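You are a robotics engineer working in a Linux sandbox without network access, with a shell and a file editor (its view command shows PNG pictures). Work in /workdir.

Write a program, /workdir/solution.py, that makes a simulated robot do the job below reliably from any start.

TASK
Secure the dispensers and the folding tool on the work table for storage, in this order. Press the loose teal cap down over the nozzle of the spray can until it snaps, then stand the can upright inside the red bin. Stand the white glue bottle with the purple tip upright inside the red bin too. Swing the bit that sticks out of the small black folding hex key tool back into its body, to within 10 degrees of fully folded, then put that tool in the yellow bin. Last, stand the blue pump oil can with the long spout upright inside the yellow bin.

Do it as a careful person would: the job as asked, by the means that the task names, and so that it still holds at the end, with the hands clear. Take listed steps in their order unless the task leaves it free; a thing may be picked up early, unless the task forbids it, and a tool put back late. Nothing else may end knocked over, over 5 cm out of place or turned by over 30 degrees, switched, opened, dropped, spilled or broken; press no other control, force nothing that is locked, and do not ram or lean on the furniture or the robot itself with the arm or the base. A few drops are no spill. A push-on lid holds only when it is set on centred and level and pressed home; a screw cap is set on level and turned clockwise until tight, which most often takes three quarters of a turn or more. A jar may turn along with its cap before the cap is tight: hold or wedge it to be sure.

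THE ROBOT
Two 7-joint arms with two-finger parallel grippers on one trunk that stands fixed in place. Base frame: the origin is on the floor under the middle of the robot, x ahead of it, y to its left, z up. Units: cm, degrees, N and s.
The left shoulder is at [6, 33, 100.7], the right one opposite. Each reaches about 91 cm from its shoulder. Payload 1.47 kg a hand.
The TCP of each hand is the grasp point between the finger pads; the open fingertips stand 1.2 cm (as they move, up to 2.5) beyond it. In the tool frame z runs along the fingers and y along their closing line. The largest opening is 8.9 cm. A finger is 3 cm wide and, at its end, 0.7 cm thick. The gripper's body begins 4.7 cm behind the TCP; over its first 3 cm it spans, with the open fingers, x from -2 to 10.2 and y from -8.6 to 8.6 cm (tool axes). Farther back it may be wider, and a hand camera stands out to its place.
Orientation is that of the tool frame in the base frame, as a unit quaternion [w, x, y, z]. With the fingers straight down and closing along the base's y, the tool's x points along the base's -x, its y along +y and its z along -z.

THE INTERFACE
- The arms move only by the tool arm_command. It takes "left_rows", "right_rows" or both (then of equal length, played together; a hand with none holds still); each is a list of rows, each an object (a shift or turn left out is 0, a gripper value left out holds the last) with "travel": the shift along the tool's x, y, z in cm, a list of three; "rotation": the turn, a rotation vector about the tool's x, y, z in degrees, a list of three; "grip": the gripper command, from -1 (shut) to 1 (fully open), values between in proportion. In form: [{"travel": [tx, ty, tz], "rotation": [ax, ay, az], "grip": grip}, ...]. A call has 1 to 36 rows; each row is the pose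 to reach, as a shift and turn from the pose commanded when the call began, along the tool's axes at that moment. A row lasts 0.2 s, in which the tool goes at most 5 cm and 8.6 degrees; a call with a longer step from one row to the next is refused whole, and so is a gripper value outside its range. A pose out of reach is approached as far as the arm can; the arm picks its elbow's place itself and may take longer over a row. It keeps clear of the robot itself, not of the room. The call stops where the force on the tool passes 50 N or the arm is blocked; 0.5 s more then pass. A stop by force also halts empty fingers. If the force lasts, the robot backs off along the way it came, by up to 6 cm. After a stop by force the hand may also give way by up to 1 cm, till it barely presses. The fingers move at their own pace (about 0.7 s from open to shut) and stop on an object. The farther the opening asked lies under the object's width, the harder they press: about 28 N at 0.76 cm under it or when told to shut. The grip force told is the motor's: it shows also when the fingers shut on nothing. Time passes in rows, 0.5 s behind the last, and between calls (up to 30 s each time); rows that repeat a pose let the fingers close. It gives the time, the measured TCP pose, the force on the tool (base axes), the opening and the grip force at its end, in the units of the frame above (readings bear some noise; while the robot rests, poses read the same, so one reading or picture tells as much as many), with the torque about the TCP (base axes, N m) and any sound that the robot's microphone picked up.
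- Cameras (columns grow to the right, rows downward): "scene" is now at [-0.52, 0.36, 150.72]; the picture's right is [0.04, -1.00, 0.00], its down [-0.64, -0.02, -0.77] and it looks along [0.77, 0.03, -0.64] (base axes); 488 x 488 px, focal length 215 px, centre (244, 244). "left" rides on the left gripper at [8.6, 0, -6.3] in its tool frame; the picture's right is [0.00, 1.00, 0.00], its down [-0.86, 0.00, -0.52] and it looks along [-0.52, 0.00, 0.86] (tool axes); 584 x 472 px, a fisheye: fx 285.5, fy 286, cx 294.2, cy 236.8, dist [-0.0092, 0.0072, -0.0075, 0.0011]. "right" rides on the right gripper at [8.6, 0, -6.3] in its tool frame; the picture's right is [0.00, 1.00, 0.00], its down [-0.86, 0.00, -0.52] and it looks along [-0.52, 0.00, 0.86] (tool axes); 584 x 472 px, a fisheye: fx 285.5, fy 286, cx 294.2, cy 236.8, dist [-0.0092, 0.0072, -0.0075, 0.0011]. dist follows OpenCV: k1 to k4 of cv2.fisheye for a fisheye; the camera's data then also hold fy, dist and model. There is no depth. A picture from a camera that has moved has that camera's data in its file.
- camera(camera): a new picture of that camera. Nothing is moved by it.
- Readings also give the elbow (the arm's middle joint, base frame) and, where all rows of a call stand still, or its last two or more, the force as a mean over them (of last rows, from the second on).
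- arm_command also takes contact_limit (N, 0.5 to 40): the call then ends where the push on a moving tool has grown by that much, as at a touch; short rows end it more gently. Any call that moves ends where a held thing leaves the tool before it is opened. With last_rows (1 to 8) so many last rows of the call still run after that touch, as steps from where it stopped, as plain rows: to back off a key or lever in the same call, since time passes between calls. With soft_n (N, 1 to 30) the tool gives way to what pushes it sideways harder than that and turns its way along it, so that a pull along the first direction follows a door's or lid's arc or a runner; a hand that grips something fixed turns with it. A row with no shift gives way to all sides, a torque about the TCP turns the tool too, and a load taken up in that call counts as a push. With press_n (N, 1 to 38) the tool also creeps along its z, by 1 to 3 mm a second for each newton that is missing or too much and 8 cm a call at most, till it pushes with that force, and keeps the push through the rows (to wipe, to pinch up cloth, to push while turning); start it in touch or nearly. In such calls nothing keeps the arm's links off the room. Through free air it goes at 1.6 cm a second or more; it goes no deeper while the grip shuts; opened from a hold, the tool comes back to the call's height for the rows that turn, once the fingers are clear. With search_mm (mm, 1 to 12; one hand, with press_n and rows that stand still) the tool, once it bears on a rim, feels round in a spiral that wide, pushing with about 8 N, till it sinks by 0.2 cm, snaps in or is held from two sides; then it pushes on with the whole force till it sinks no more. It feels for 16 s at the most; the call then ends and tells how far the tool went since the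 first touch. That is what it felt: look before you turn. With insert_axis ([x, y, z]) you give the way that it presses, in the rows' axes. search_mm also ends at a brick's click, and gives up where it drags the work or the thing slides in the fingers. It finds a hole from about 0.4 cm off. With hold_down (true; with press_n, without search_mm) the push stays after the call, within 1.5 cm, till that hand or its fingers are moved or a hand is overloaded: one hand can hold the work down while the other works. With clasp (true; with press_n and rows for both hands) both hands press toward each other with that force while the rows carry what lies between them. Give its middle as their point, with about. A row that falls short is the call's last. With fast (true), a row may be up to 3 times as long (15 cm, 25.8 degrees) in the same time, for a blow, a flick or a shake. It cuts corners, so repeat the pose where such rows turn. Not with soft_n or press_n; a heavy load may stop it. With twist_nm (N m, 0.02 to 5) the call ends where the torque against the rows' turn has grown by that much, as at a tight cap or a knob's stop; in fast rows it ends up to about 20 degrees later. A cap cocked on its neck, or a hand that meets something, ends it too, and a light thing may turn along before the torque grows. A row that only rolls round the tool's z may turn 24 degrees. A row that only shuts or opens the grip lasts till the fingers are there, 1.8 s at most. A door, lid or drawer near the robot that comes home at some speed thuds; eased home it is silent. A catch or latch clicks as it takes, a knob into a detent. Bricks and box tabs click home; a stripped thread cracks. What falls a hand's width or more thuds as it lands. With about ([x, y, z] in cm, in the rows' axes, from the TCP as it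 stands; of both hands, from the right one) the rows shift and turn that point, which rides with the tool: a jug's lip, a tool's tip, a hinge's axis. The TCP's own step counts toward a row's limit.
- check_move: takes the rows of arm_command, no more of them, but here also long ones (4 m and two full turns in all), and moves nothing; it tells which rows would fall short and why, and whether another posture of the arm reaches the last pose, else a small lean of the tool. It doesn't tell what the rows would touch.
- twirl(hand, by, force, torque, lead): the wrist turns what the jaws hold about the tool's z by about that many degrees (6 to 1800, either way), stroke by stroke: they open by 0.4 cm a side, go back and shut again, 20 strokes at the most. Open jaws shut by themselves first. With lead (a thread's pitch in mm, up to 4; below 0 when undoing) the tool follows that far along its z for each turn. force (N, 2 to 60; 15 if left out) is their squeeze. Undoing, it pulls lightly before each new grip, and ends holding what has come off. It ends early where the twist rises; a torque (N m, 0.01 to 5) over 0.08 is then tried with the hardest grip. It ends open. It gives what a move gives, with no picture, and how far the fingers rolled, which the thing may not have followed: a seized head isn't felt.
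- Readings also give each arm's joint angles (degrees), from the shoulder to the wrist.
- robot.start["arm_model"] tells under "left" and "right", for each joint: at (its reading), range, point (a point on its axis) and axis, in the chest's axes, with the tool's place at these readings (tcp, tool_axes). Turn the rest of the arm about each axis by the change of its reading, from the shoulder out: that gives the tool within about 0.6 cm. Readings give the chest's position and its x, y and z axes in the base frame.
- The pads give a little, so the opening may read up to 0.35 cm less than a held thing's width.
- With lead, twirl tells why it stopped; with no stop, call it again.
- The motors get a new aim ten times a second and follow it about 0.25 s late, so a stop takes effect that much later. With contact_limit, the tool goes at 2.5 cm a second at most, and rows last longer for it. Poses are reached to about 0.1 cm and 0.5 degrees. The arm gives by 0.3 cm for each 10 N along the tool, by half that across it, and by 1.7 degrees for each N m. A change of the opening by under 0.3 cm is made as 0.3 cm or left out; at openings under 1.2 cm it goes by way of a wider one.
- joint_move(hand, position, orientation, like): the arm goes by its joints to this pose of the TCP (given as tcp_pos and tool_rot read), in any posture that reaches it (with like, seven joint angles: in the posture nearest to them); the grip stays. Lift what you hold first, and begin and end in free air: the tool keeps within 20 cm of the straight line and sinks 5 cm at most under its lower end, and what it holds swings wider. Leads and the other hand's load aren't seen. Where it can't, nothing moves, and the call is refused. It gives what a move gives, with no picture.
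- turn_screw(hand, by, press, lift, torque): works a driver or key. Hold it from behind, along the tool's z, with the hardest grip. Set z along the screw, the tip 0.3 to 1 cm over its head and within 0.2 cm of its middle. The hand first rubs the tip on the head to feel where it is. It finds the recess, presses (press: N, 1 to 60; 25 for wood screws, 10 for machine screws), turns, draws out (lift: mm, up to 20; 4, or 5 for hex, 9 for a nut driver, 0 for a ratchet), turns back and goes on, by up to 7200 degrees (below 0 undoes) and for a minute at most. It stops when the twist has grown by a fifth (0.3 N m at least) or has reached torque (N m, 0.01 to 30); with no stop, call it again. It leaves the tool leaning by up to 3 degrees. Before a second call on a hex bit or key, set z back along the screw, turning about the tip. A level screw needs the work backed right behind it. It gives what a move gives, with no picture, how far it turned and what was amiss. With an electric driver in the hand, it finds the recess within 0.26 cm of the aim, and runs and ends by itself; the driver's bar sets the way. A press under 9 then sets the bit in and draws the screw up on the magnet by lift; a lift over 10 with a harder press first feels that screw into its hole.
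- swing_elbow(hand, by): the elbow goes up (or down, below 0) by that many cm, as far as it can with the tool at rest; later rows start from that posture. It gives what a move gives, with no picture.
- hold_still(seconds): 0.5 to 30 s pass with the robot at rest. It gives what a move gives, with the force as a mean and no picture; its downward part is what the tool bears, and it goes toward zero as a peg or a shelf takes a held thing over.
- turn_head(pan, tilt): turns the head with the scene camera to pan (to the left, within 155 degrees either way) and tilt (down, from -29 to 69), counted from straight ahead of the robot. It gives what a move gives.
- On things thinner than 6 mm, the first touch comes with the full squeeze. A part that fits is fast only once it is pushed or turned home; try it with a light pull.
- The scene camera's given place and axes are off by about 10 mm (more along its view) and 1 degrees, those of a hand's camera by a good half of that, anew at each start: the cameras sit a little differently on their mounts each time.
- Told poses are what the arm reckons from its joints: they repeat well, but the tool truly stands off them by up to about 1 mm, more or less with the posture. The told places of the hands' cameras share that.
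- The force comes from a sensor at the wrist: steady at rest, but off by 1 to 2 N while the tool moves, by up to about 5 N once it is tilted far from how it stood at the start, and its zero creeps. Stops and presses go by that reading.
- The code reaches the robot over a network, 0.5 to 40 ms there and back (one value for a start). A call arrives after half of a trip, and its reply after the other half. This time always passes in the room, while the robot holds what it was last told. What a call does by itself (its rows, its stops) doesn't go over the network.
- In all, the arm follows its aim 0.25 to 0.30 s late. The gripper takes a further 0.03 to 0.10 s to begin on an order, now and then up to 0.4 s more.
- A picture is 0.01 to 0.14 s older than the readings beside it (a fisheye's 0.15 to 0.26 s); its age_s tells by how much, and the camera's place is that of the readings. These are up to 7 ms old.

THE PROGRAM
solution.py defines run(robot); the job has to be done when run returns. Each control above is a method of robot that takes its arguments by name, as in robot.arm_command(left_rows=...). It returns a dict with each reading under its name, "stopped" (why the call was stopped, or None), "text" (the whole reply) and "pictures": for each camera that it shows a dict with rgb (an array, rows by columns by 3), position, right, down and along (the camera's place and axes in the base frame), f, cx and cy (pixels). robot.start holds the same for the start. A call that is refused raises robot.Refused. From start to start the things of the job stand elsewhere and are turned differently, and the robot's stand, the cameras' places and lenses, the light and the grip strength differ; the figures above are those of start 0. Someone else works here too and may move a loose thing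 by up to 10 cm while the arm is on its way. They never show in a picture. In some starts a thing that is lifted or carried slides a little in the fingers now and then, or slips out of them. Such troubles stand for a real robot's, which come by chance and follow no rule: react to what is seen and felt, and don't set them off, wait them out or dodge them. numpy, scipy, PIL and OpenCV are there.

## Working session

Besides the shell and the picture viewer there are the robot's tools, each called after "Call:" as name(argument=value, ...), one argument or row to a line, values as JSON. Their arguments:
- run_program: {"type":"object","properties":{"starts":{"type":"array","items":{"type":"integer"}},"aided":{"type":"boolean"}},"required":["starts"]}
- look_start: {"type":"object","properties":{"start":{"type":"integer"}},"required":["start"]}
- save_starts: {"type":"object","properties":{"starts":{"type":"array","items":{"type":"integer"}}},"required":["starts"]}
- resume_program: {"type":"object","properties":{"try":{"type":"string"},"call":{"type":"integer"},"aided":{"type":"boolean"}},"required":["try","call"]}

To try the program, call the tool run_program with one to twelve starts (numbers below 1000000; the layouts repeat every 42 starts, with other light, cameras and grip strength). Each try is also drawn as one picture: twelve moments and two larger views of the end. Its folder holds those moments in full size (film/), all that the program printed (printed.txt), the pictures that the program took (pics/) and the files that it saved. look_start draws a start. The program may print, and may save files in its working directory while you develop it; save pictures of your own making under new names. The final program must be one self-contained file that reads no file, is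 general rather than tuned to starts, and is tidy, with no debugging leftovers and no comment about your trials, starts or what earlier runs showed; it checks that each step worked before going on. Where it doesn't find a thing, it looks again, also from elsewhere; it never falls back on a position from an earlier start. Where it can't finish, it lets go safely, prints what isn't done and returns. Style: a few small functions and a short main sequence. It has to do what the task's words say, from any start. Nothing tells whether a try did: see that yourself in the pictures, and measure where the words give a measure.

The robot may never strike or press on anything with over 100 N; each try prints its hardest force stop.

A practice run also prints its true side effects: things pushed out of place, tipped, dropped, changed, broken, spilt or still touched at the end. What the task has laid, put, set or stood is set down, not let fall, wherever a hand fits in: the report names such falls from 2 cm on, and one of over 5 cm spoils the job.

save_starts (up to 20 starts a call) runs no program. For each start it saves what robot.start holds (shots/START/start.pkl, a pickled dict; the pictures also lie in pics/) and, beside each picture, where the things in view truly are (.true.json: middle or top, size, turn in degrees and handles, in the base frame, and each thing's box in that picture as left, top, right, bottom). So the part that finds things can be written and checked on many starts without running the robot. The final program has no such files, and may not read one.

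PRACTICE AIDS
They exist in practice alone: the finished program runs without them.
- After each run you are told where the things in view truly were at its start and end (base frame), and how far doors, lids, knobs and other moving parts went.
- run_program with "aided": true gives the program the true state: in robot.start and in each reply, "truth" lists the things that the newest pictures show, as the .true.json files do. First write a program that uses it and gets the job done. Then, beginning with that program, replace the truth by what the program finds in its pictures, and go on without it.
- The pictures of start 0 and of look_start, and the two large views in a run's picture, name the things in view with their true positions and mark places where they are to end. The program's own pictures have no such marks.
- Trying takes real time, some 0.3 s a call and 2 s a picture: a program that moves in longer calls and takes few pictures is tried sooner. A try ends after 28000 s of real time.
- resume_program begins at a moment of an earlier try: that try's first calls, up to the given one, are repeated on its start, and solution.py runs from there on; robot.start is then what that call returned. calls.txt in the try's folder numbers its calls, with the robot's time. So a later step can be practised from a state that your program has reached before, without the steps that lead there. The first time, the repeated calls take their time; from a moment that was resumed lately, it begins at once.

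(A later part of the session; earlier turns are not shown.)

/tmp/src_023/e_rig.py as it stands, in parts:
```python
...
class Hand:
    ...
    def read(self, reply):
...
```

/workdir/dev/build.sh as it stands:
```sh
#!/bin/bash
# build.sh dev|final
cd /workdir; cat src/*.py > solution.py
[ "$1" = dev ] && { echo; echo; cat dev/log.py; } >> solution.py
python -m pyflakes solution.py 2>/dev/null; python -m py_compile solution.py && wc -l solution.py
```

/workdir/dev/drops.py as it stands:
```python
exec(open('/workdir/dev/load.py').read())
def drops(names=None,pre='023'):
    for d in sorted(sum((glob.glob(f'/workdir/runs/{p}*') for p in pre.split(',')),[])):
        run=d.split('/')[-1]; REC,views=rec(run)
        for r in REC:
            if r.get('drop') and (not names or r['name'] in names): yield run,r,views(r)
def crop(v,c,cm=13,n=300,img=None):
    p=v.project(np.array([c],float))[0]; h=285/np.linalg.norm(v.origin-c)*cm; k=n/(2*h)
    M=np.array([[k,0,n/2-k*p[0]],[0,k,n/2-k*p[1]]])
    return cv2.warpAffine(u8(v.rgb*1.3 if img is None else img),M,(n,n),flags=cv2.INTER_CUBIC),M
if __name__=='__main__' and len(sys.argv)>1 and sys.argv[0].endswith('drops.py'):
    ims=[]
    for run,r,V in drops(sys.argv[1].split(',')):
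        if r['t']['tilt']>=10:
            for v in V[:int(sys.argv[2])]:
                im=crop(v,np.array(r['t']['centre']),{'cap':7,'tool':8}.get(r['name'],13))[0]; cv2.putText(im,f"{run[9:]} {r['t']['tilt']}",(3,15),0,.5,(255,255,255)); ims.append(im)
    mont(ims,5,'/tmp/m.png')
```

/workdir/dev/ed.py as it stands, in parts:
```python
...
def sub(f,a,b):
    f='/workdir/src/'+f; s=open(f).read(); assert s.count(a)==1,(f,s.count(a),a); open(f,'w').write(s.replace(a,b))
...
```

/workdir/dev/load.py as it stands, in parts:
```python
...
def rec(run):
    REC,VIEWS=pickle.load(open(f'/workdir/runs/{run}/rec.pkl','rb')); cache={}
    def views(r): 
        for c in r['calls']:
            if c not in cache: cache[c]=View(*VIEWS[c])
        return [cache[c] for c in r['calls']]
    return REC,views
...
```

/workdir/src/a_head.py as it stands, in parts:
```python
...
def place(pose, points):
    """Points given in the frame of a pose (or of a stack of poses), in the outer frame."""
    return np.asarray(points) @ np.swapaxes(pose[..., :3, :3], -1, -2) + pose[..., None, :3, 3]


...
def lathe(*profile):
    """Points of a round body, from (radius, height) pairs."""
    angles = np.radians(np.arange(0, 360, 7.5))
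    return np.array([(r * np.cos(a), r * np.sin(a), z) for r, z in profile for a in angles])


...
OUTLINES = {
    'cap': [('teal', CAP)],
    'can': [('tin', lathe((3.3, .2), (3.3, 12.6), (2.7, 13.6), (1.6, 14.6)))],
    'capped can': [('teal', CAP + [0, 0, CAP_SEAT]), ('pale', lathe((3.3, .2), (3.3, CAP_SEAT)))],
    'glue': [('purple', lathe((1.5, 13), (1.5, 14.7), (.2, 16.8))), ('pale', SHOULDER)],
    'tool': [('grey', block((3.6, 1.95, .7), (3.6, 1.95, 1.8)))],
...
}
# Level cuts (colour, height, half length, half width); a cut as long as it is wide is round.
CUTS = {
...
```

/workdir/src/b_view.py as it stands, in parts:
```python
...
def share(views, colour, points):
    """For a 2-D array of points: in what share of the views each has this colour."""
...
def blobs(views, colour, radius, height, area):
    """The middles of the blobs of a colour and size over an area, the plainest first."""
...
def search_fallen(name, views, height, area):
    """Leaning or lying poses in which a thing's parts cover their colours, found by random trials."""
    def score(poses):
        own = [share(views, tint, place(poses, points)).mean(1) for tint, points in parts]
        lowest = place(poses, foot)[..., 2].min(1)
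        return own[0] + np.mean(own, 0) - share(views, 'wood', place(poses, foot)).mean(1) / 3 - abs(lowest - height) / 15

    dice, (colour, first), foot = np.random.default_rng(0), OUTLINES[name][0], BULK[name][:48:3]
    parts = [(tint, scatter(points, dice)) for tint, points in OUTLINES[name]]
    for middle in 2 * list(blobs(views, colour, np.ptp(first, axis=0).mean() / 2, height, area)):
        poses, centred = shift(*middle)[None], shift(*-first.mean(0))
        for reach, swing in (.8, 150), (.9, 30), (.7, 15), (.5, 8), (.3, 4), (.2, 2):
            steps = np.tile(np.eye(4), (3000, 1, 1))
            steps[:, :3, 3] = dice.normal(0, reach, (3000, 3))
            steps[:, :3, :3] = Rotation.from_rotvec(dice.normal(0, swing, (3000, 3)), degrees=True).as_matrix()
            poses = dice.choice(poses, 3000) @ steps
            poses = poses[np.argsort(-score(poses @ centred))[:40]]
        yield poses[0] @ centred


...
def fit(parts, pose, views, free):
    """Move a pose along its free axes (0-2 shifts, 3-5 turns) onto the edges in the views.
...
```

```bash
cd /workdir; cat dev/t_fall2.py; cat dev/t_up.py; ls runs | tail -20; grep -h "make_room\|plan " runs/022_start{2,7}/log.txt | head -20
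```

```text
exec(open('/workdir/dev/drops.py').read().split("if __name__")[0])
MID={'glue':(0,0,8.75),'oil can':(-2.9,0,9.3),'capped can':(0,0,8.1),'cap':(0,0,2.3),'tool':(0,0,1.1)}
ims=[]
for d in sorted(sum((glob.glob(f'/workdir/runs/{p}*') for p in sys.argv[2].split(',')),[])):
  run=d.split('/')[-1]; REC,views=rec(run)
  for r in REC:
    n=r['name']; t=r['truth'].get('can' if n=='capped can' else n)
    if n not in sys.argv[1].split(',') or 'area' not in r or r.get('fallen') or len(r['calls'])!=4 or t['tilt']<10: continue
    V=views(r); c=np.array(t['centre']); H=r['height']; t1=time.time()
    p,q=recognise_fallen(n,V,H,r['area']); e=place(p,[MID[n]])[0]-c
    print(run,n,'tilt',t['tilt'],f'| q {q:.2f} lean {lean_of(p):.0f} err {e} low {place(p,BULK[n])[:,2].min()-H:.1f}',f'{time.time()-t1:.1f}s')
    if np.linalg.norm(e)>1 or len(sys.argv)>3:
      for v in V[2:]:
        im,M=crop(v,c,{'cap':7,'tool':8}.get(n,15))
        for col in dict(OUTLINES[n]):
            for x in outline(v,p,[pp for tt,pp in OUTLINES[n] if tt==col])[1]: cv2.circle(im,tuple(int(k) for k in M@[*x,1]),1,(0,255,0),-1)
        cv2.putText(im,f"{run[9:]} {t['tilt']} q{q:.2f}",(3,15),0,.5,(255,255,255)); ims.append(im)
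        ims.append(crop(v,c,{'cap':7,'tool':8}.get(n,15),img=np.dstack([v.masks[OUTLINES[n][-1][0]],v.masks[OUTLINES[n][0][0]],.4*v.masks['wood']]))[0])
if ims: mont(ims,4,'/tmp/m.png')
exec(open('/workdir/dev/drops.py').read().split("if __name__")[0])
class R: pass
for run,r,V in drops(sys.argv[1].split(','),*sys.argv[2:3]):
    t=r['t']; n=r['name']; c=np.array(t['centre']); H=r['height']
    if t['tilt']<10 or c[2]-H>12: continue
    rb=R(); rb.start=pickle.load(open(f'/workdir/shots/{int(run[9:])%42}/start.pkl','rb')); b=Bench(rb)
    b.things=dict(r['things']); b.height=H; b.area=(r['front'],r['front']+55,-50,70); b.wall=-57
    for k in ("red bin","yellow bin"):
        if k in r["truth"]: b.things[k]=shift(*r["truth"][k]["centre"][:2],H)@turn(z=r["truth"][k]["yaw"]-90)
    b.things[n]=recognise_fallen(n,V,H,(c[0]-17,c[0]+13,c[1]-12,c[1]+18))[0]; t0=time.time()
    try:
        h,g,w=plan_righting(b,n); f=w@np.linalg.inv(g.pose)
        print(run[4:],n,t['tilt'],'bin' if b.stowed(n) else '',h.side,'hand tilt',(180-lean_of(w[[0,3,4,-1]])).round(),"w",g.width,"slope",np.degrees(np.arcsin(w[0,2,1])).round(),'m',h.arm.solve(w)[1].min().round(),'gap',room(place(w,hand_points(g.width+1.5)),b.without(n),b.wall).min().round(1),f'{time.time()-t0:.0f}s')
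    except Trouble as e: print(run[4:],n,t['tilt'],'bin' if b.stowed(n) else '',e,b.things[n][:3,3],b.things[n][:3,2])
023_start10
023_start11
023_start12
023_start3
023_start4
023_start5
023_start8
023_start9
024_start10
024_start3
024_start4
024_start5
024_start8
024_start9
025_start10
025_start3
025_start4
025_start5
025_start8
025_start9
[56 66s] plan cap home=True NONE (0s)
[56 66s] plan cap home=False NONE (0s)
[62 71s] plan can home=False left grasp [0] gap 2.3 (0s)
[74 94s] make_room  (1s)
[86 106s] plan cap home=True left grasp [2] gap 0.9 (0s)
[128 169s] plan capped can home=True left grasp [0] gap 2.9 (1s)
[161 214s] plan glue home=True right grasp [2] gap 3.0 (1s)
[196 271s] plan tool home=True left grasp [1] gap 3.0 (4s)
[220 307s] plan tool home=True left grasp [1] gap 2.7 (3s)
[278 415s] plan oil can home=True NONE (1s)
[278 415s] plan oil can home=False right grasp [5] gap 3.0 (1s)
[303 456s] plan oil can home=True left grasp [0] gap 3.0 (2s)
[56 68s] plan cap home=True NONE (0s)
[56 68s] plan cap home=False NONE (0s)
[62 73s] plan can home=False left grasp [0] gap 3.0 (0s)
[74 94s] make_room  (1s)
[86 106s] plan cap home=True left grasp [3] gap 1.1 (0s)
[134 174s] plan capped can home=True left grasp [1] gap 3.0 (1s)
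[169 236s] plan glue home=True right grasp [3] gap 3.0 (1s)
[202 281s] plan tool home=True left grasp [0] gap 2.7 (4s)
```

```bash
cd /workdir; dev/build.sh final; time python dev/t_fall2.py 'capped can' 025 all | tail -30
```

```text
1452 solution.py
025_start10 capped can tilt 90 | q 0.40 lean 89 err [-0.17  1.88  0.31] low -0.1 5.2s
025_start10 capped can tilt 90 | q 0.20 lean 94 err [12.06 -4.34  0.56] low -0.3 4.5s
025_start3 capped can tilt 90 | q 0.69 lean 90 err [-0.11 -0.03 -0.05] low -0.2 4.4s
025_start3 capped can tilt 90 | q 0.80 lean 92 err [-0.14 -0.06  0.18] low -0.3 4.7s
025_start4 capped can tilt 90 | q 0.46 lean 91 err [-10.31  10.26  -0.18] low -0.5 4.2s
025_start4 capped can tilt 90 | q 0.20 lean 93 err [14.8   3.53 67.85] low -4.4 4.1s
025_start5 capped can tilt 90 | q 0.33 lean 91 err [ 7.92 10.33 -1.69] low -1.9 4.3s
025_start9 capped can tilt 93 | q 0.46 lean 88 err [ 1.    1.46 -0.3 ] low 1.2 4.5s
025_start9 capped can tilt 90 | q 0.80 lean 91 err [-0.07  0.06  0.08] low -0.2 4.5s
real	0m42.154s
user	0m42.144s
sys	0m2.372s
```

View /tmp/m.png

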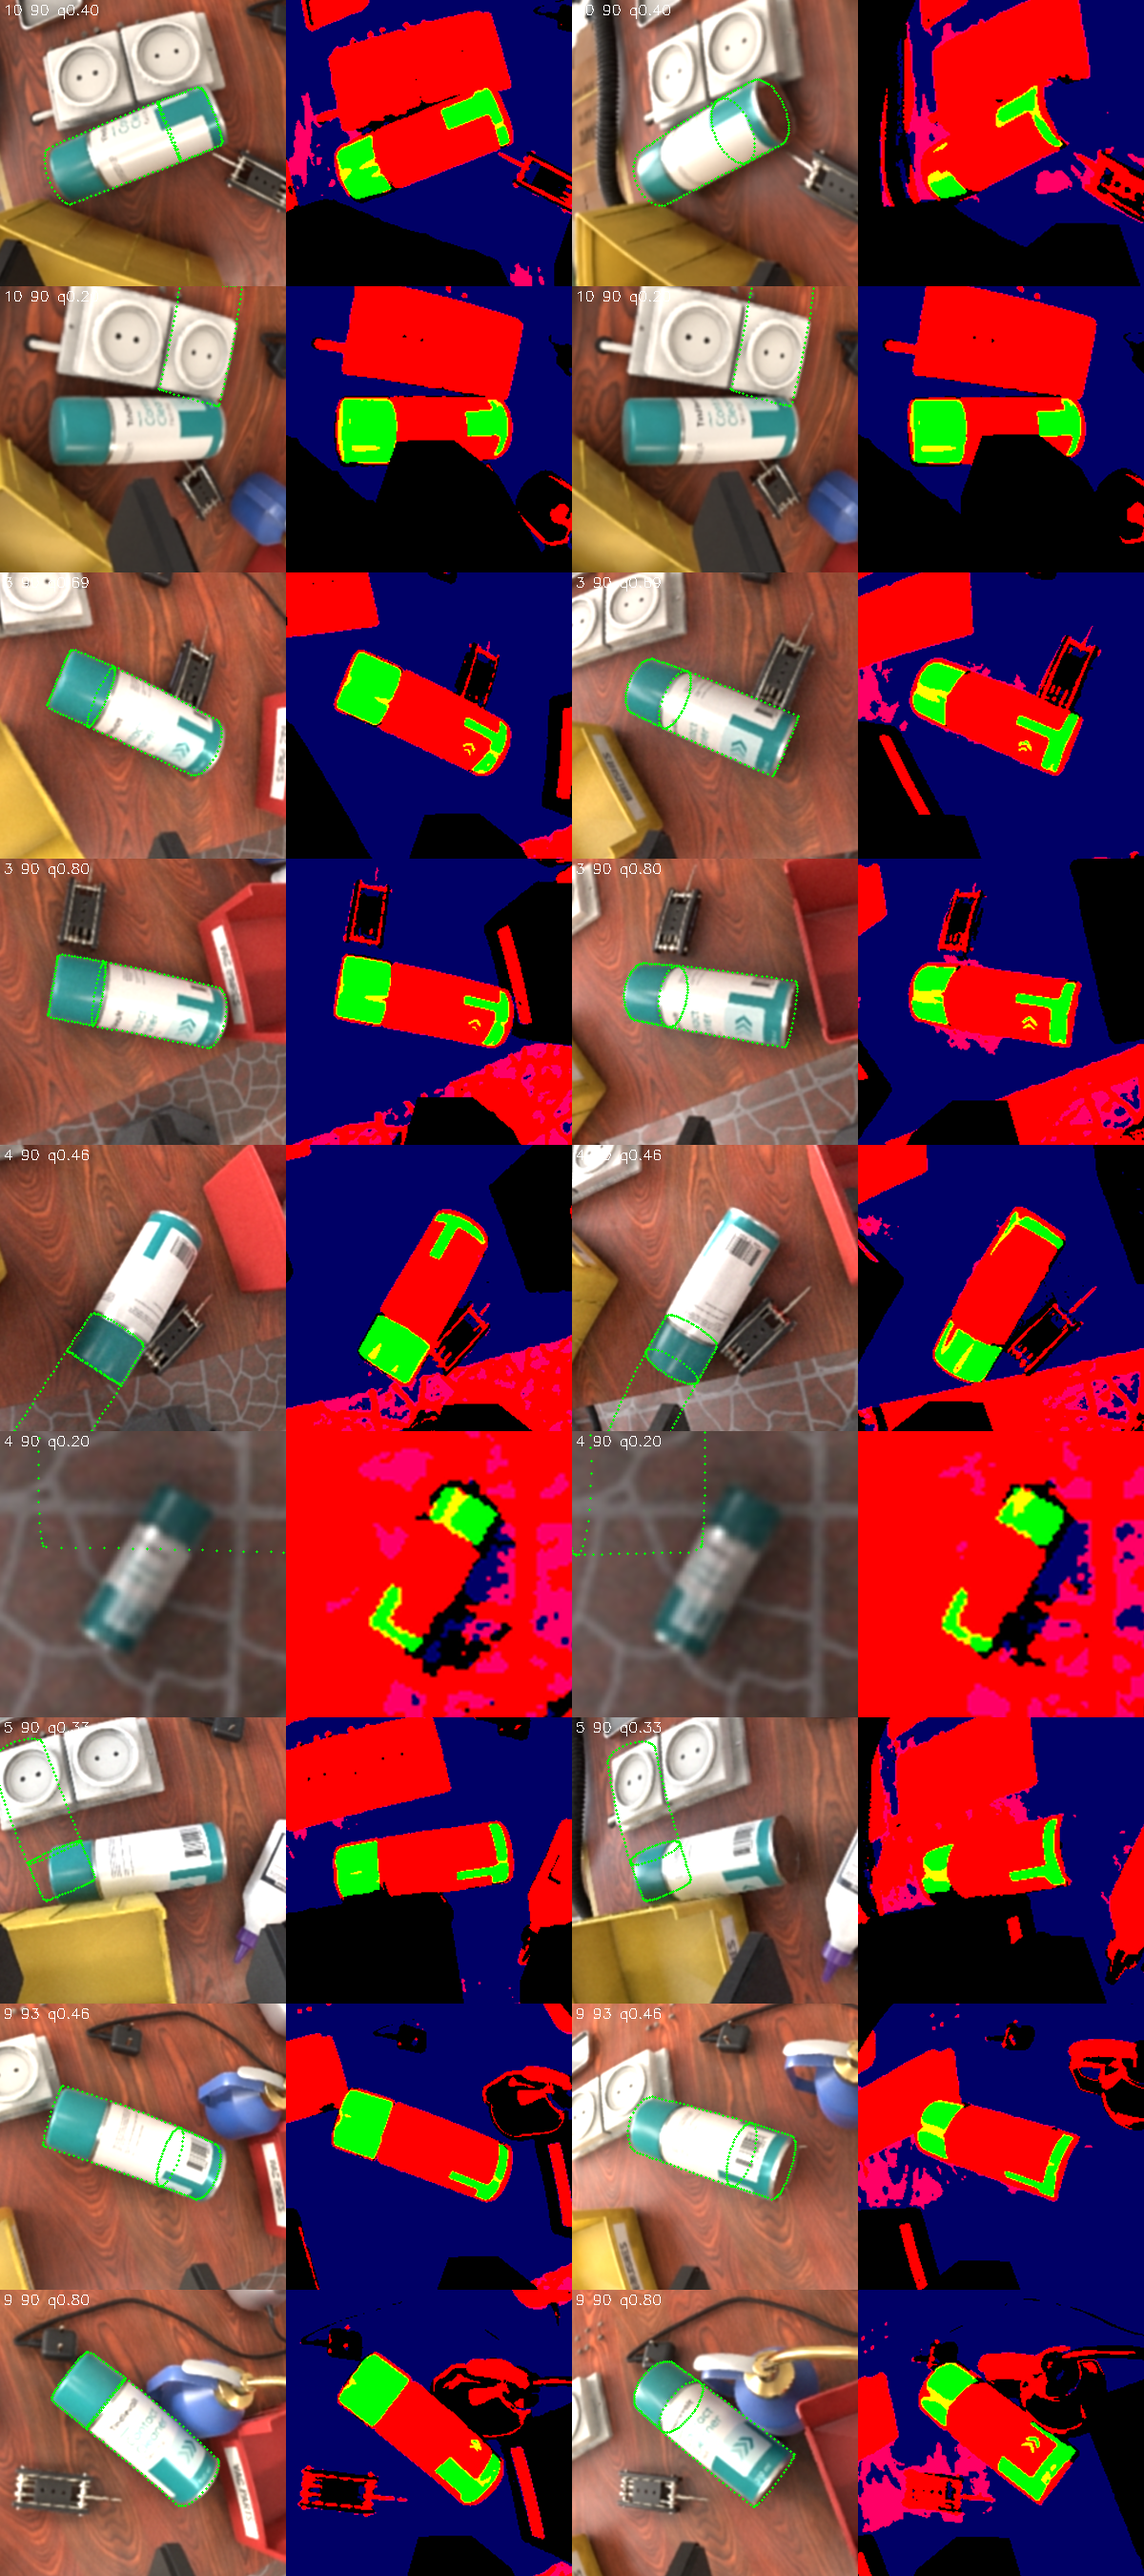

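```bash
cd /workdir; cat > /tmp/e.py <<'EOF'
exec(open('/workdir/dev/ed.py').read())
sub('a_head',"""# Level cuts (colour""","""BANDS = {'capped can': [('teal', lathe((3.3, .6), (3.3, 1.9)))]}     # they tell which way a thing lies
# Level cuts (colour""")
sub('b_view',"for tint, points in OUTLINES[name]]\n    for middle","for tint, points in OUTLINES[name] + BANDS.get(name, [])]\n    for middle")
EOF
cat dev/ed.py; python /tmp/e.py;  dev/build.sh final; time python dev/t_fall2.py 'capped can' 025 | tail -30; python dev/t_fall.py 'capped can' 023
```

```text
import sys
def sub(f,a,b):
    f='/workdir/src/'+f; s=open(f).read(); assert s.count(a)==1,(f,s.count(a),a); open(f,'w').write(s.replace(a,b))
def between(f,a,z,b):
    f='/workdir/src/'+f; s=open(f).read(); i=s.index(a); j=s.index(z,i+1) if z else len(s); open(f,'w').write(s[:i]+b+s[j:])
1452 solution.py
025_start10 capped can tilt 90 | q 0.40 lean 89 err [-0.17  1.88  0.31] low -0.1 5.3s
025_start10 capped can tilt 90 | q 0.20 lean 94 err [12.06 -4.34  0.56] low -0.3 4.9s
025_start3 capped can tilt 90 | q 0.69 lean 90 err [-0.11 -0.03 -0.05] low -0.2 4.8s
025_start3 capped can tilt 90 | q 0.80 lean 92 err [-0.14 -0.06  0.18] low -0.3 5.0s
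025_start4 capped can tilt 90 | q 0.46 lean 91 err [-10.31  10.26  -0.18] low -0.5 4.7s
025_start4 capped can tilt 90 | q 0.20 lean 93 err [14.8   3.53 67.85] low -4.4 5.3s
025_start5 capped can tilt 90 | q 0.33 lean 91 err [ 7.92 10.33 -1.69] low -1.9 4.9s
025_start9 capped can tilt 93 | q 0.46 lean 88 err [ 1.    1.46 -0.3 ] low 1.2 4.8s
025_start9 capped can tilt 90 | q 0.80 lean 91 err [-0.07  0.06  0.08] low -0.2 4.6s
start3 capped can tilt 90 | up q 0.18 | q 0.70 lean 89 err [ 0.06 -0.01 -0.2 ] low -0.1 [0.7] 2.5s
start9 capped can tilt 90 | up q 0.28 | q 0.79 lean 91 err [-0.03  0.03  0.05] low -0.3 [0.79] 2.5sTraceback (most recent call last):
  File "/tmp/e.py", line 2, in <module>
    sub('a_head',"""# Level cuts (colour""","""BANDS = {'capped can': [('teal', lathe((3.3, .6), (3.3, 1.9)))]}     # they tell which way a thing lies
    ~~~^^^^^^^^^^^^^^^^^^^^^^^^^^^^^^^^^^^^^^^^^^^^^^^^^^^^^^^^^^^^^^^^^^^^^^^^^^^^^^^^^^^^^^^^^^^^^^^^^^^^^^^^^^^^^^^^^^^^^^^^^^^^^^^^^^^^^^^^^^^^^^^
    # Level cuts (colour""")
    ^^^^^^^^^^^^^^^^^^^^^^^^
  File "<string>", line 3, in sub
FileNotFoundError: [Errno 2] No such file or directory: '/workdir/src/a_head'

real	0m45.831s
user	0m43.533s
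sys	0m2.983s
```

```bash
cd /workdir; sed -i "s#f='/workdir/src/'+f;#f='/workdir/src/'+f.removesuffix('.py')+'.py';#" dev/ed.py; python /tmp/e.py;  dev/build.sh final; time python dev/t_fall2.py 'capped can' 025 | tail -30; python dev/t_fall.py 'capped can' 023
```

```text
1453 solution.py
025_start10 capped can tilt 90 | q 0.48 lean 89 err [ 0.1  -0.08  0.02] low -0.4 7.8s
025_start10 capped can tilt 90 | q 0.18 lean 69 err [11.69 -3.02  2.24] low -0.7 7.7s
025_start3 capped can tilt 90 | q 0.70 lean 89 err [-0.15 -0.09 -0.01] low -0.2 6.6s
025_start3 capped can tilt 90 | q 0.80 lean 91 err [-0.14 -0.06  0.15] low -0.2 6.7s
025_start4 capped can tilt 90 | q 0.75 lean 91 err [-0.1   0.08 -0.04] low -0.4 6.1s
025_start4 capped can tilt 90 | q 0.21 lean 69 err [14.77  1.19 68.9 ] low -5.4 6.5s
025_start5 capped can tilt 90 | q 0.36 lean 88 err [-0.07  1.75 -0.54] low -0.8 6.6s
025_start9 capped can tilt 93 | q 0.69 lean 93 err [ 0.03  0.03 -0.25] low 1.1 6.4s
025_start9 capped can tilt 90 | q 0.80 lean 91 err [-0.06  0.06  0.08] low -0.2 6.6s
start3 capped can tilt 90 | up q 0.18 | q 0.70 lean 89 err [ 0.05 -0.01 -0.2 ] low -0.1 [0.7] 3.3s
start9 capped can tilt 90 | up q 0.28 | q 0.81 lean 91 err [-0.04  0.03  0.06] low -0.3 [0.81] 3.5s
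real	1m2.311s
user	0m56.749s
sys	0m5.890s
```

```bash
cd /workdir; cat > /tmp/t.py <<'EOF'
exec(open('/workdir/dev/drops.py').read().split("if __name__")[0])
for run in ('025_start5','025_start10'):
  REC,views=rec(run)
  for r in REC:
    n=r['name']; t=r['truth'].get('can')
    if n!='capped can' or 'area' not in r or r.get('fallen') or len(r['calls'])!=4 or t['tilt']<10: continue
    V=views(r); H=r['height']; print(run,t['centre'],np.round(r['area']),[v.origin.round() for v in V])
    print(list(blobs(V,'teal',2.9,H,r['area'])))
    for g in search_fallen(n,V,H,r['area']):
        p,q=fit(OUTLINES[n],g,V,range(5)); print(g[:3,3].round(1),g[:3,2].round(2),p[:3,3].round(1),p[:3,2].round(2),round(q,2))
EOF
python /tmp/t.py
```

```text
025_start5 [70.6, 28.8, 74.8] [48. 98. -7. 43.] [array([ 75.,  24., 108.]), array([ 72.,  11., 108.]), array([ 72.,  29., 108.]), array([ 67.,   8., 108.])]
[array([71.73, 36.58, 76.45]), array([68.73, 22.58, 77.45]), array([71.73, 32.58, 81.45])]
[84.3 28.6 74.7] [-0.82  0.56 -0.12] [85.7 31.1 73. ] [-0.95  0.3   0.12] 0.29
[71.8 38.7 74.9] [-0.1  -0.99  0.01] [71.1 38.6 74. ] [-0.08 -1.    0.04] 0.36
[85.8 30.7 74.2] [-0.95  0.26  0.19] [85.8 31.8 72.4] [-0.95  0.24  0.18] 0.28
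[84.3 29.2 74.8] [-0.82  0.56 -0.12] [85.9 31.6 72.4] [-0.94  0.34  0.09] 0.24
[72.6 38.  74.9] [-0.17 -0.99 -0.03] [71.2 38.6 73.8] [-0.08 -1.    0.05] 0.35
[84.1 27.7 74.6] [-0.84  0.53  0.15] [84.8 27.6 74.4] [-0.87  0.48  0.09] 0.24
025_start10 [79.2, 29.8, 74.8] [ 54. 104. -10.  40.] [array([ 82.,  21., 108.]), array([ 79.,   8., 107.]), array([ 79.,  26., 107.]), array([ 74.,   5., 107.])]
[array([76.86, 39.81, 74.72]), array([80.86, 24.81, 77.72]), array([76.86, 34.81, 78.72])]
[81.7 24.5 75. ] [-0.21  0.97 -0.13] [80.  24.  75.9] [-0.12  0.98 -0.18] 0.44
[77.5 39.9 75. ] [ 0.15 -0.99  0.01] [78.  39.7 74.9] [ 0.13 -0.99  0.02] 0.39
[88.7 25.4 75. ] [-0.66  0.74  0.11] [89.2 25.6 75.5] [-0.68  0.73 -0.02] 0.19
[81.8 24.9 75. ] [-0.24  0.95 -0.19] [80.1 23.6 75.6] [-0.12  0.98 -0.15] 0.42
[77.2 39.7 75.1] [ 0.16 -0.99  0.02] [78.  39.7 74.9] [ 0.13 -0.99  0.03] 0.4
[87.5 25.  75.1] [-0.6   0.8   0.05] [86.1 25.7 73.5] [-0.53  0.85 -0.02] 0.21
025_start10 [79.2, 29.8, 74.8] [106. 156.  23.  74.] [array([ 88.,  48., 107.]), array([ 88.,  47., 107.]), array([ 88.,  48., 107.]), array([ 89.,  46., 107.])]
[array([105.63,  23.47,  72.72]), array([105.63,  23.47,  78.72]), array([105.63,  23.47,  84.72])]
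[85.4 31.4 75. ] [ 0.9  -0.35 -0.25] [85.3 34.4 83.1] [ 0.94 -0.2  -0.28] 0.09
[83.4 26.5 75.1] [ 0.96 -0.26  0.12] [84.5 29.7 80.5] [ 0.8  -0.38 -0.46] 0.17
[85.9 26.9 74.7] [ 0.87 -0.21  0.44] [84.2 28.6 78.9] [ 1.   -0.05  0.  ] 0.16
[85.1 26.9 74.9] [ 0.97 -0.14 -0.22] [84.4 26.3 76.4] [ 0.89 -0.28 -0.36] 0.16
[84.4 27.7 75. ] [ 0.91 -0.33  0.23] [83.5 25.6 75.4] [0.96 0.17 0.23] 0.18
[87.1 25.9 74.5] [ 0.89 -0.01  0.46] [85.  25.9 75.8] [0.95 0.18 0.26] 0.14
```

```bash
cd /workdir; (python dev/t_fall.py 'glue,oil can' 023;  python dev/t_fall2.py 'glue,oil can' 024,025) > /tmp/before.txt & 
cat > /tmp/e.py <<'EOF'
exec(open('/workdir/dev/ed.py').read())
sub('b_view',"""        return own[0] + np.mean(own, 0) - share(views, 'wood', place(poses, foot)).mean(1) / 3 - abs(lowest - height) / 15
""","""        bare = share(views, 'wood', place(poses, foot)).mean(1)
        return own[0] + 1.5 * np.sqrt(own).mean(0) - bare / 3 - abs(lowest - height) / 15
""")
EOF
wait; python /tmp/e.py; dev/build.sh final; (python dev/t_fall.py 'glue,oil can' 023;  python dev/t_fall2.py 'glue,oil can' 024,025) > /tmp/after.txt &  python dev/t_fall2.py 'capped can' 025; wait; paste <(cut -c1-95 /tmp/before.txt) <(sed 's/.*| q/q/' /tmp/after.txt | cut -c1-50)
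```

```text
1454 solution.py
025_start10 capped can tilt 90 | q 0.49 lean 89 err [ 0.1  -0.09  0.05] low -0.4 6.0s
025_start10 capped can tilt 90 | q 0.20 lean 93 err [12.08 -4.27  0.63] low -0.2 5.9s
025_start3 capped can tilt 90 | q 0.71 lean 89 err [-0.15 -0.09 -0.01] low -0.2 5.2s
025_start3 capped can tilt 90 | q 0.80 lean 92 err [-0.15 -0.06  0.18] low -0.3 5.9s
025_start4 capped can tilt 90 | q 0.76 lean 91 err [-0.1   0.09 -0.03] low -0.4 5.5s
025_start4 capped can tilt 90 | q 0.22 lean 92 err [14.81 -2.6  68.46] low -3.6 5.9s
025_start5 capped can tilt 90 | q 0.53 lean 89 err [-0.22 -0.07 -0.31] low -0.4 6.0s
025_start9 capped can tilt 93 | q 0.69 lean 93 err [ 0.   -0.02 -0.13] low 1.2 5.8s
025_start9 capped can tilt 90 | q 0.80 lean 91 err [-0.06  0.06  0.09] low -0.2 5.9s
start10 glue tilt 46 | up q 0.37 | q 0.80 lean 50 err [-0.2   0.01  0.03] low -0.3 [0.8] 2.4s	q 0.80 lean 49 err [-0.2   0.03 -0.02] low -0.4 [0
start10 oil can tilt 91 | up q 0.26 | q 0.70 lean 94 err [-0.12 -0.41  0.46] low 0.4 [0.7] 4.9s	q 0.68 lean 93 err [-0.2  -0.06 -0.15] low -0.5 [0
start11 glue tilt 65 | up q 0.21 | q 0.81 lean 67 err [-0.06  0.35  0.69] low 0.7 [0.81] 2.5s	q 0.79 lean 67 err [-0.01  0.27  0.52] low 0.6 [0.
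start11 oil can tilt 19 | up q 0.30 | q 0.76 lean 18 err [0.04 0.21 0.13] low -0.2 [0.76] 4.9s	q 0.76 lean 18 err [0.03 0.19 0.12] low -0.2 [0.76
start12 oil can tilt 72 | up q 0.23 | q 0.58 lean 78 err [ 0.94 -0.46  3.44] low -0.7 [0.58] 5.	q 0.60 lean 69 err [1.98 0.06 2.57] low -3.5 [0.6]
start3 glue tilt 90 | up q 0.15 | q 0.74 lean 87 err [-0.1  -0.44 -0.35] low -1.1 [0.74] 2.5s	q 0.74 lean 86 err [-0.05 -0.48  0.04] low -0.9 [0
start4 glue tilt 30 | up q 0.48 | q 0.76 lean 31 err [-0.07  0.01  0.24] low 0.3 [0.76] 2.4s	q 0.76 lean 32 err [-0.09  0.11  0.33] low 0.4 [0.
start4 oil can tilt 40 | up q 0.29 | q 0.63 lean 35 err [-0.93  0.29 -0.27] low 0.6 [0.63] 4.6s	q 0.65 lean 34 err [-0.94  0.33 -0.01] low 0.8 [0.
start5 glue tilt 60 | up q 0.22 | q 0.83 lean 63 err [ 0.03 -0.2   0.11] low 0.2 [0.83] 2.7s	q 0.83 lean 64 err [ 0.06 -0.2   0.11] low 0.3 [0.
start5 oil can tilt 91 | up q 0.21 | q 0.60 lean 84 err [-0.86 -0.04  1.17] low -3.8 [0.6] 4.6s	q 0.63 lean 87 err [-0.34  0.06 -0.11] low -5.4 [0
start8 glue tilt 88 | up q 0.10 | q 0.78 lean 86 err [0.26 0.12 0.08] low -0.1 [0.78] 2.4s	q 0.78 lean 85 err [ 0.28  0.1  -0.01] low -0.3 [0
start9 glue tilt 21 | up q 0.47 | q 0.78 lean 21 err [0.17 0.04 0.18] low 0.3 [0.78] 2.3s	q 0.78 lean 22 err [0.17 0.04 0.21] low 0.4 [0.78]
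start9 oil can tilt 13 | up q 0.65 | q 0.71 lean 14 err [ 0.13 -0.07 -0.28] low -0.4 [0.71] 4.4	q 0.70 lean 14 err [ 0.13 -0.07 -0.28] low -0.4 [0
024_start10 glue tilt 60 | q 0.82 lean 65 err [-0.18  0.11  0.44] low 0.3 4.7s	q 0.82 lean 63 err [-0.08 -0.01  0.21] low 0.1 5.0
024_start5 glue tilt 37 | q 0.78 lean 39 err [ 0.04 -0.17  0.21] low 0.1 4.2s	q 0.78 lean 39 err [ 0.04 -0.18  0.21] low 0.1 4.6
024_start9 glue tilt 90 | q 0.74 lean 89 err [ 0.4  -0.15  0.01] low -0.3 4.4s	q 0.74 lean 89 err [ 0.41 -0.15  0.04] low -0.2 4.
025_start10 glue tilt 61 | q 0.81 lean 63 err [-0.05 -0.09  0.2 ] low -0.1 4.3s	q 0.80 lean 64 err [-0.11 -0.17  0.32] low -0.1 4.
025_start3 glue tilt 90 | q 0.73 lean 94 err [ 0.12 -0.28  0.29] low -0.1 4.3s	q 0.73 lean 90 err [ 0.12 -0.37  0.25] low -0.0 4.
025_start3 glue tilt 90 | q 0.70 lean 93 err [ 0.24 -0.27  0.36] low 0.1 4.5s	q 0.70 lean 95 err [ 0.15 -0.23  0.24] low -0.1 5.
025_start3 glue tilt 90 | q 0.77 lean 86 err [ 0.39 -0.34 -0.23] low -1.0 4.7s	q 0.79 lean 85 err [ 0.38 -0.36 -0.27] low -1.3 5.
025_start3 oil can tilt 20 | q 0.66 lean 21 err [-0.04 -0.14 -0.02] low -0.2 8.0s	q 0.66 lean 21 err [-0.05 -0.13 -0.02] low -0.2 8.
025_start4 glue tilt 88 | q 0.51 lean 97 err [-0.05  0.51  0.46] low -0.1 4.1s	q 0.51 lean 95 err [-0.14  0.4   0.17] low -0.0 4.
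025_start5 glue tilt 90 | q 0.73 lean 88 err [-0.43  0.32  0.05] low -0.3 4.0s	q 0.73 lean 87 err [-0.45  0.34  0.03] low -0.6 4.
```

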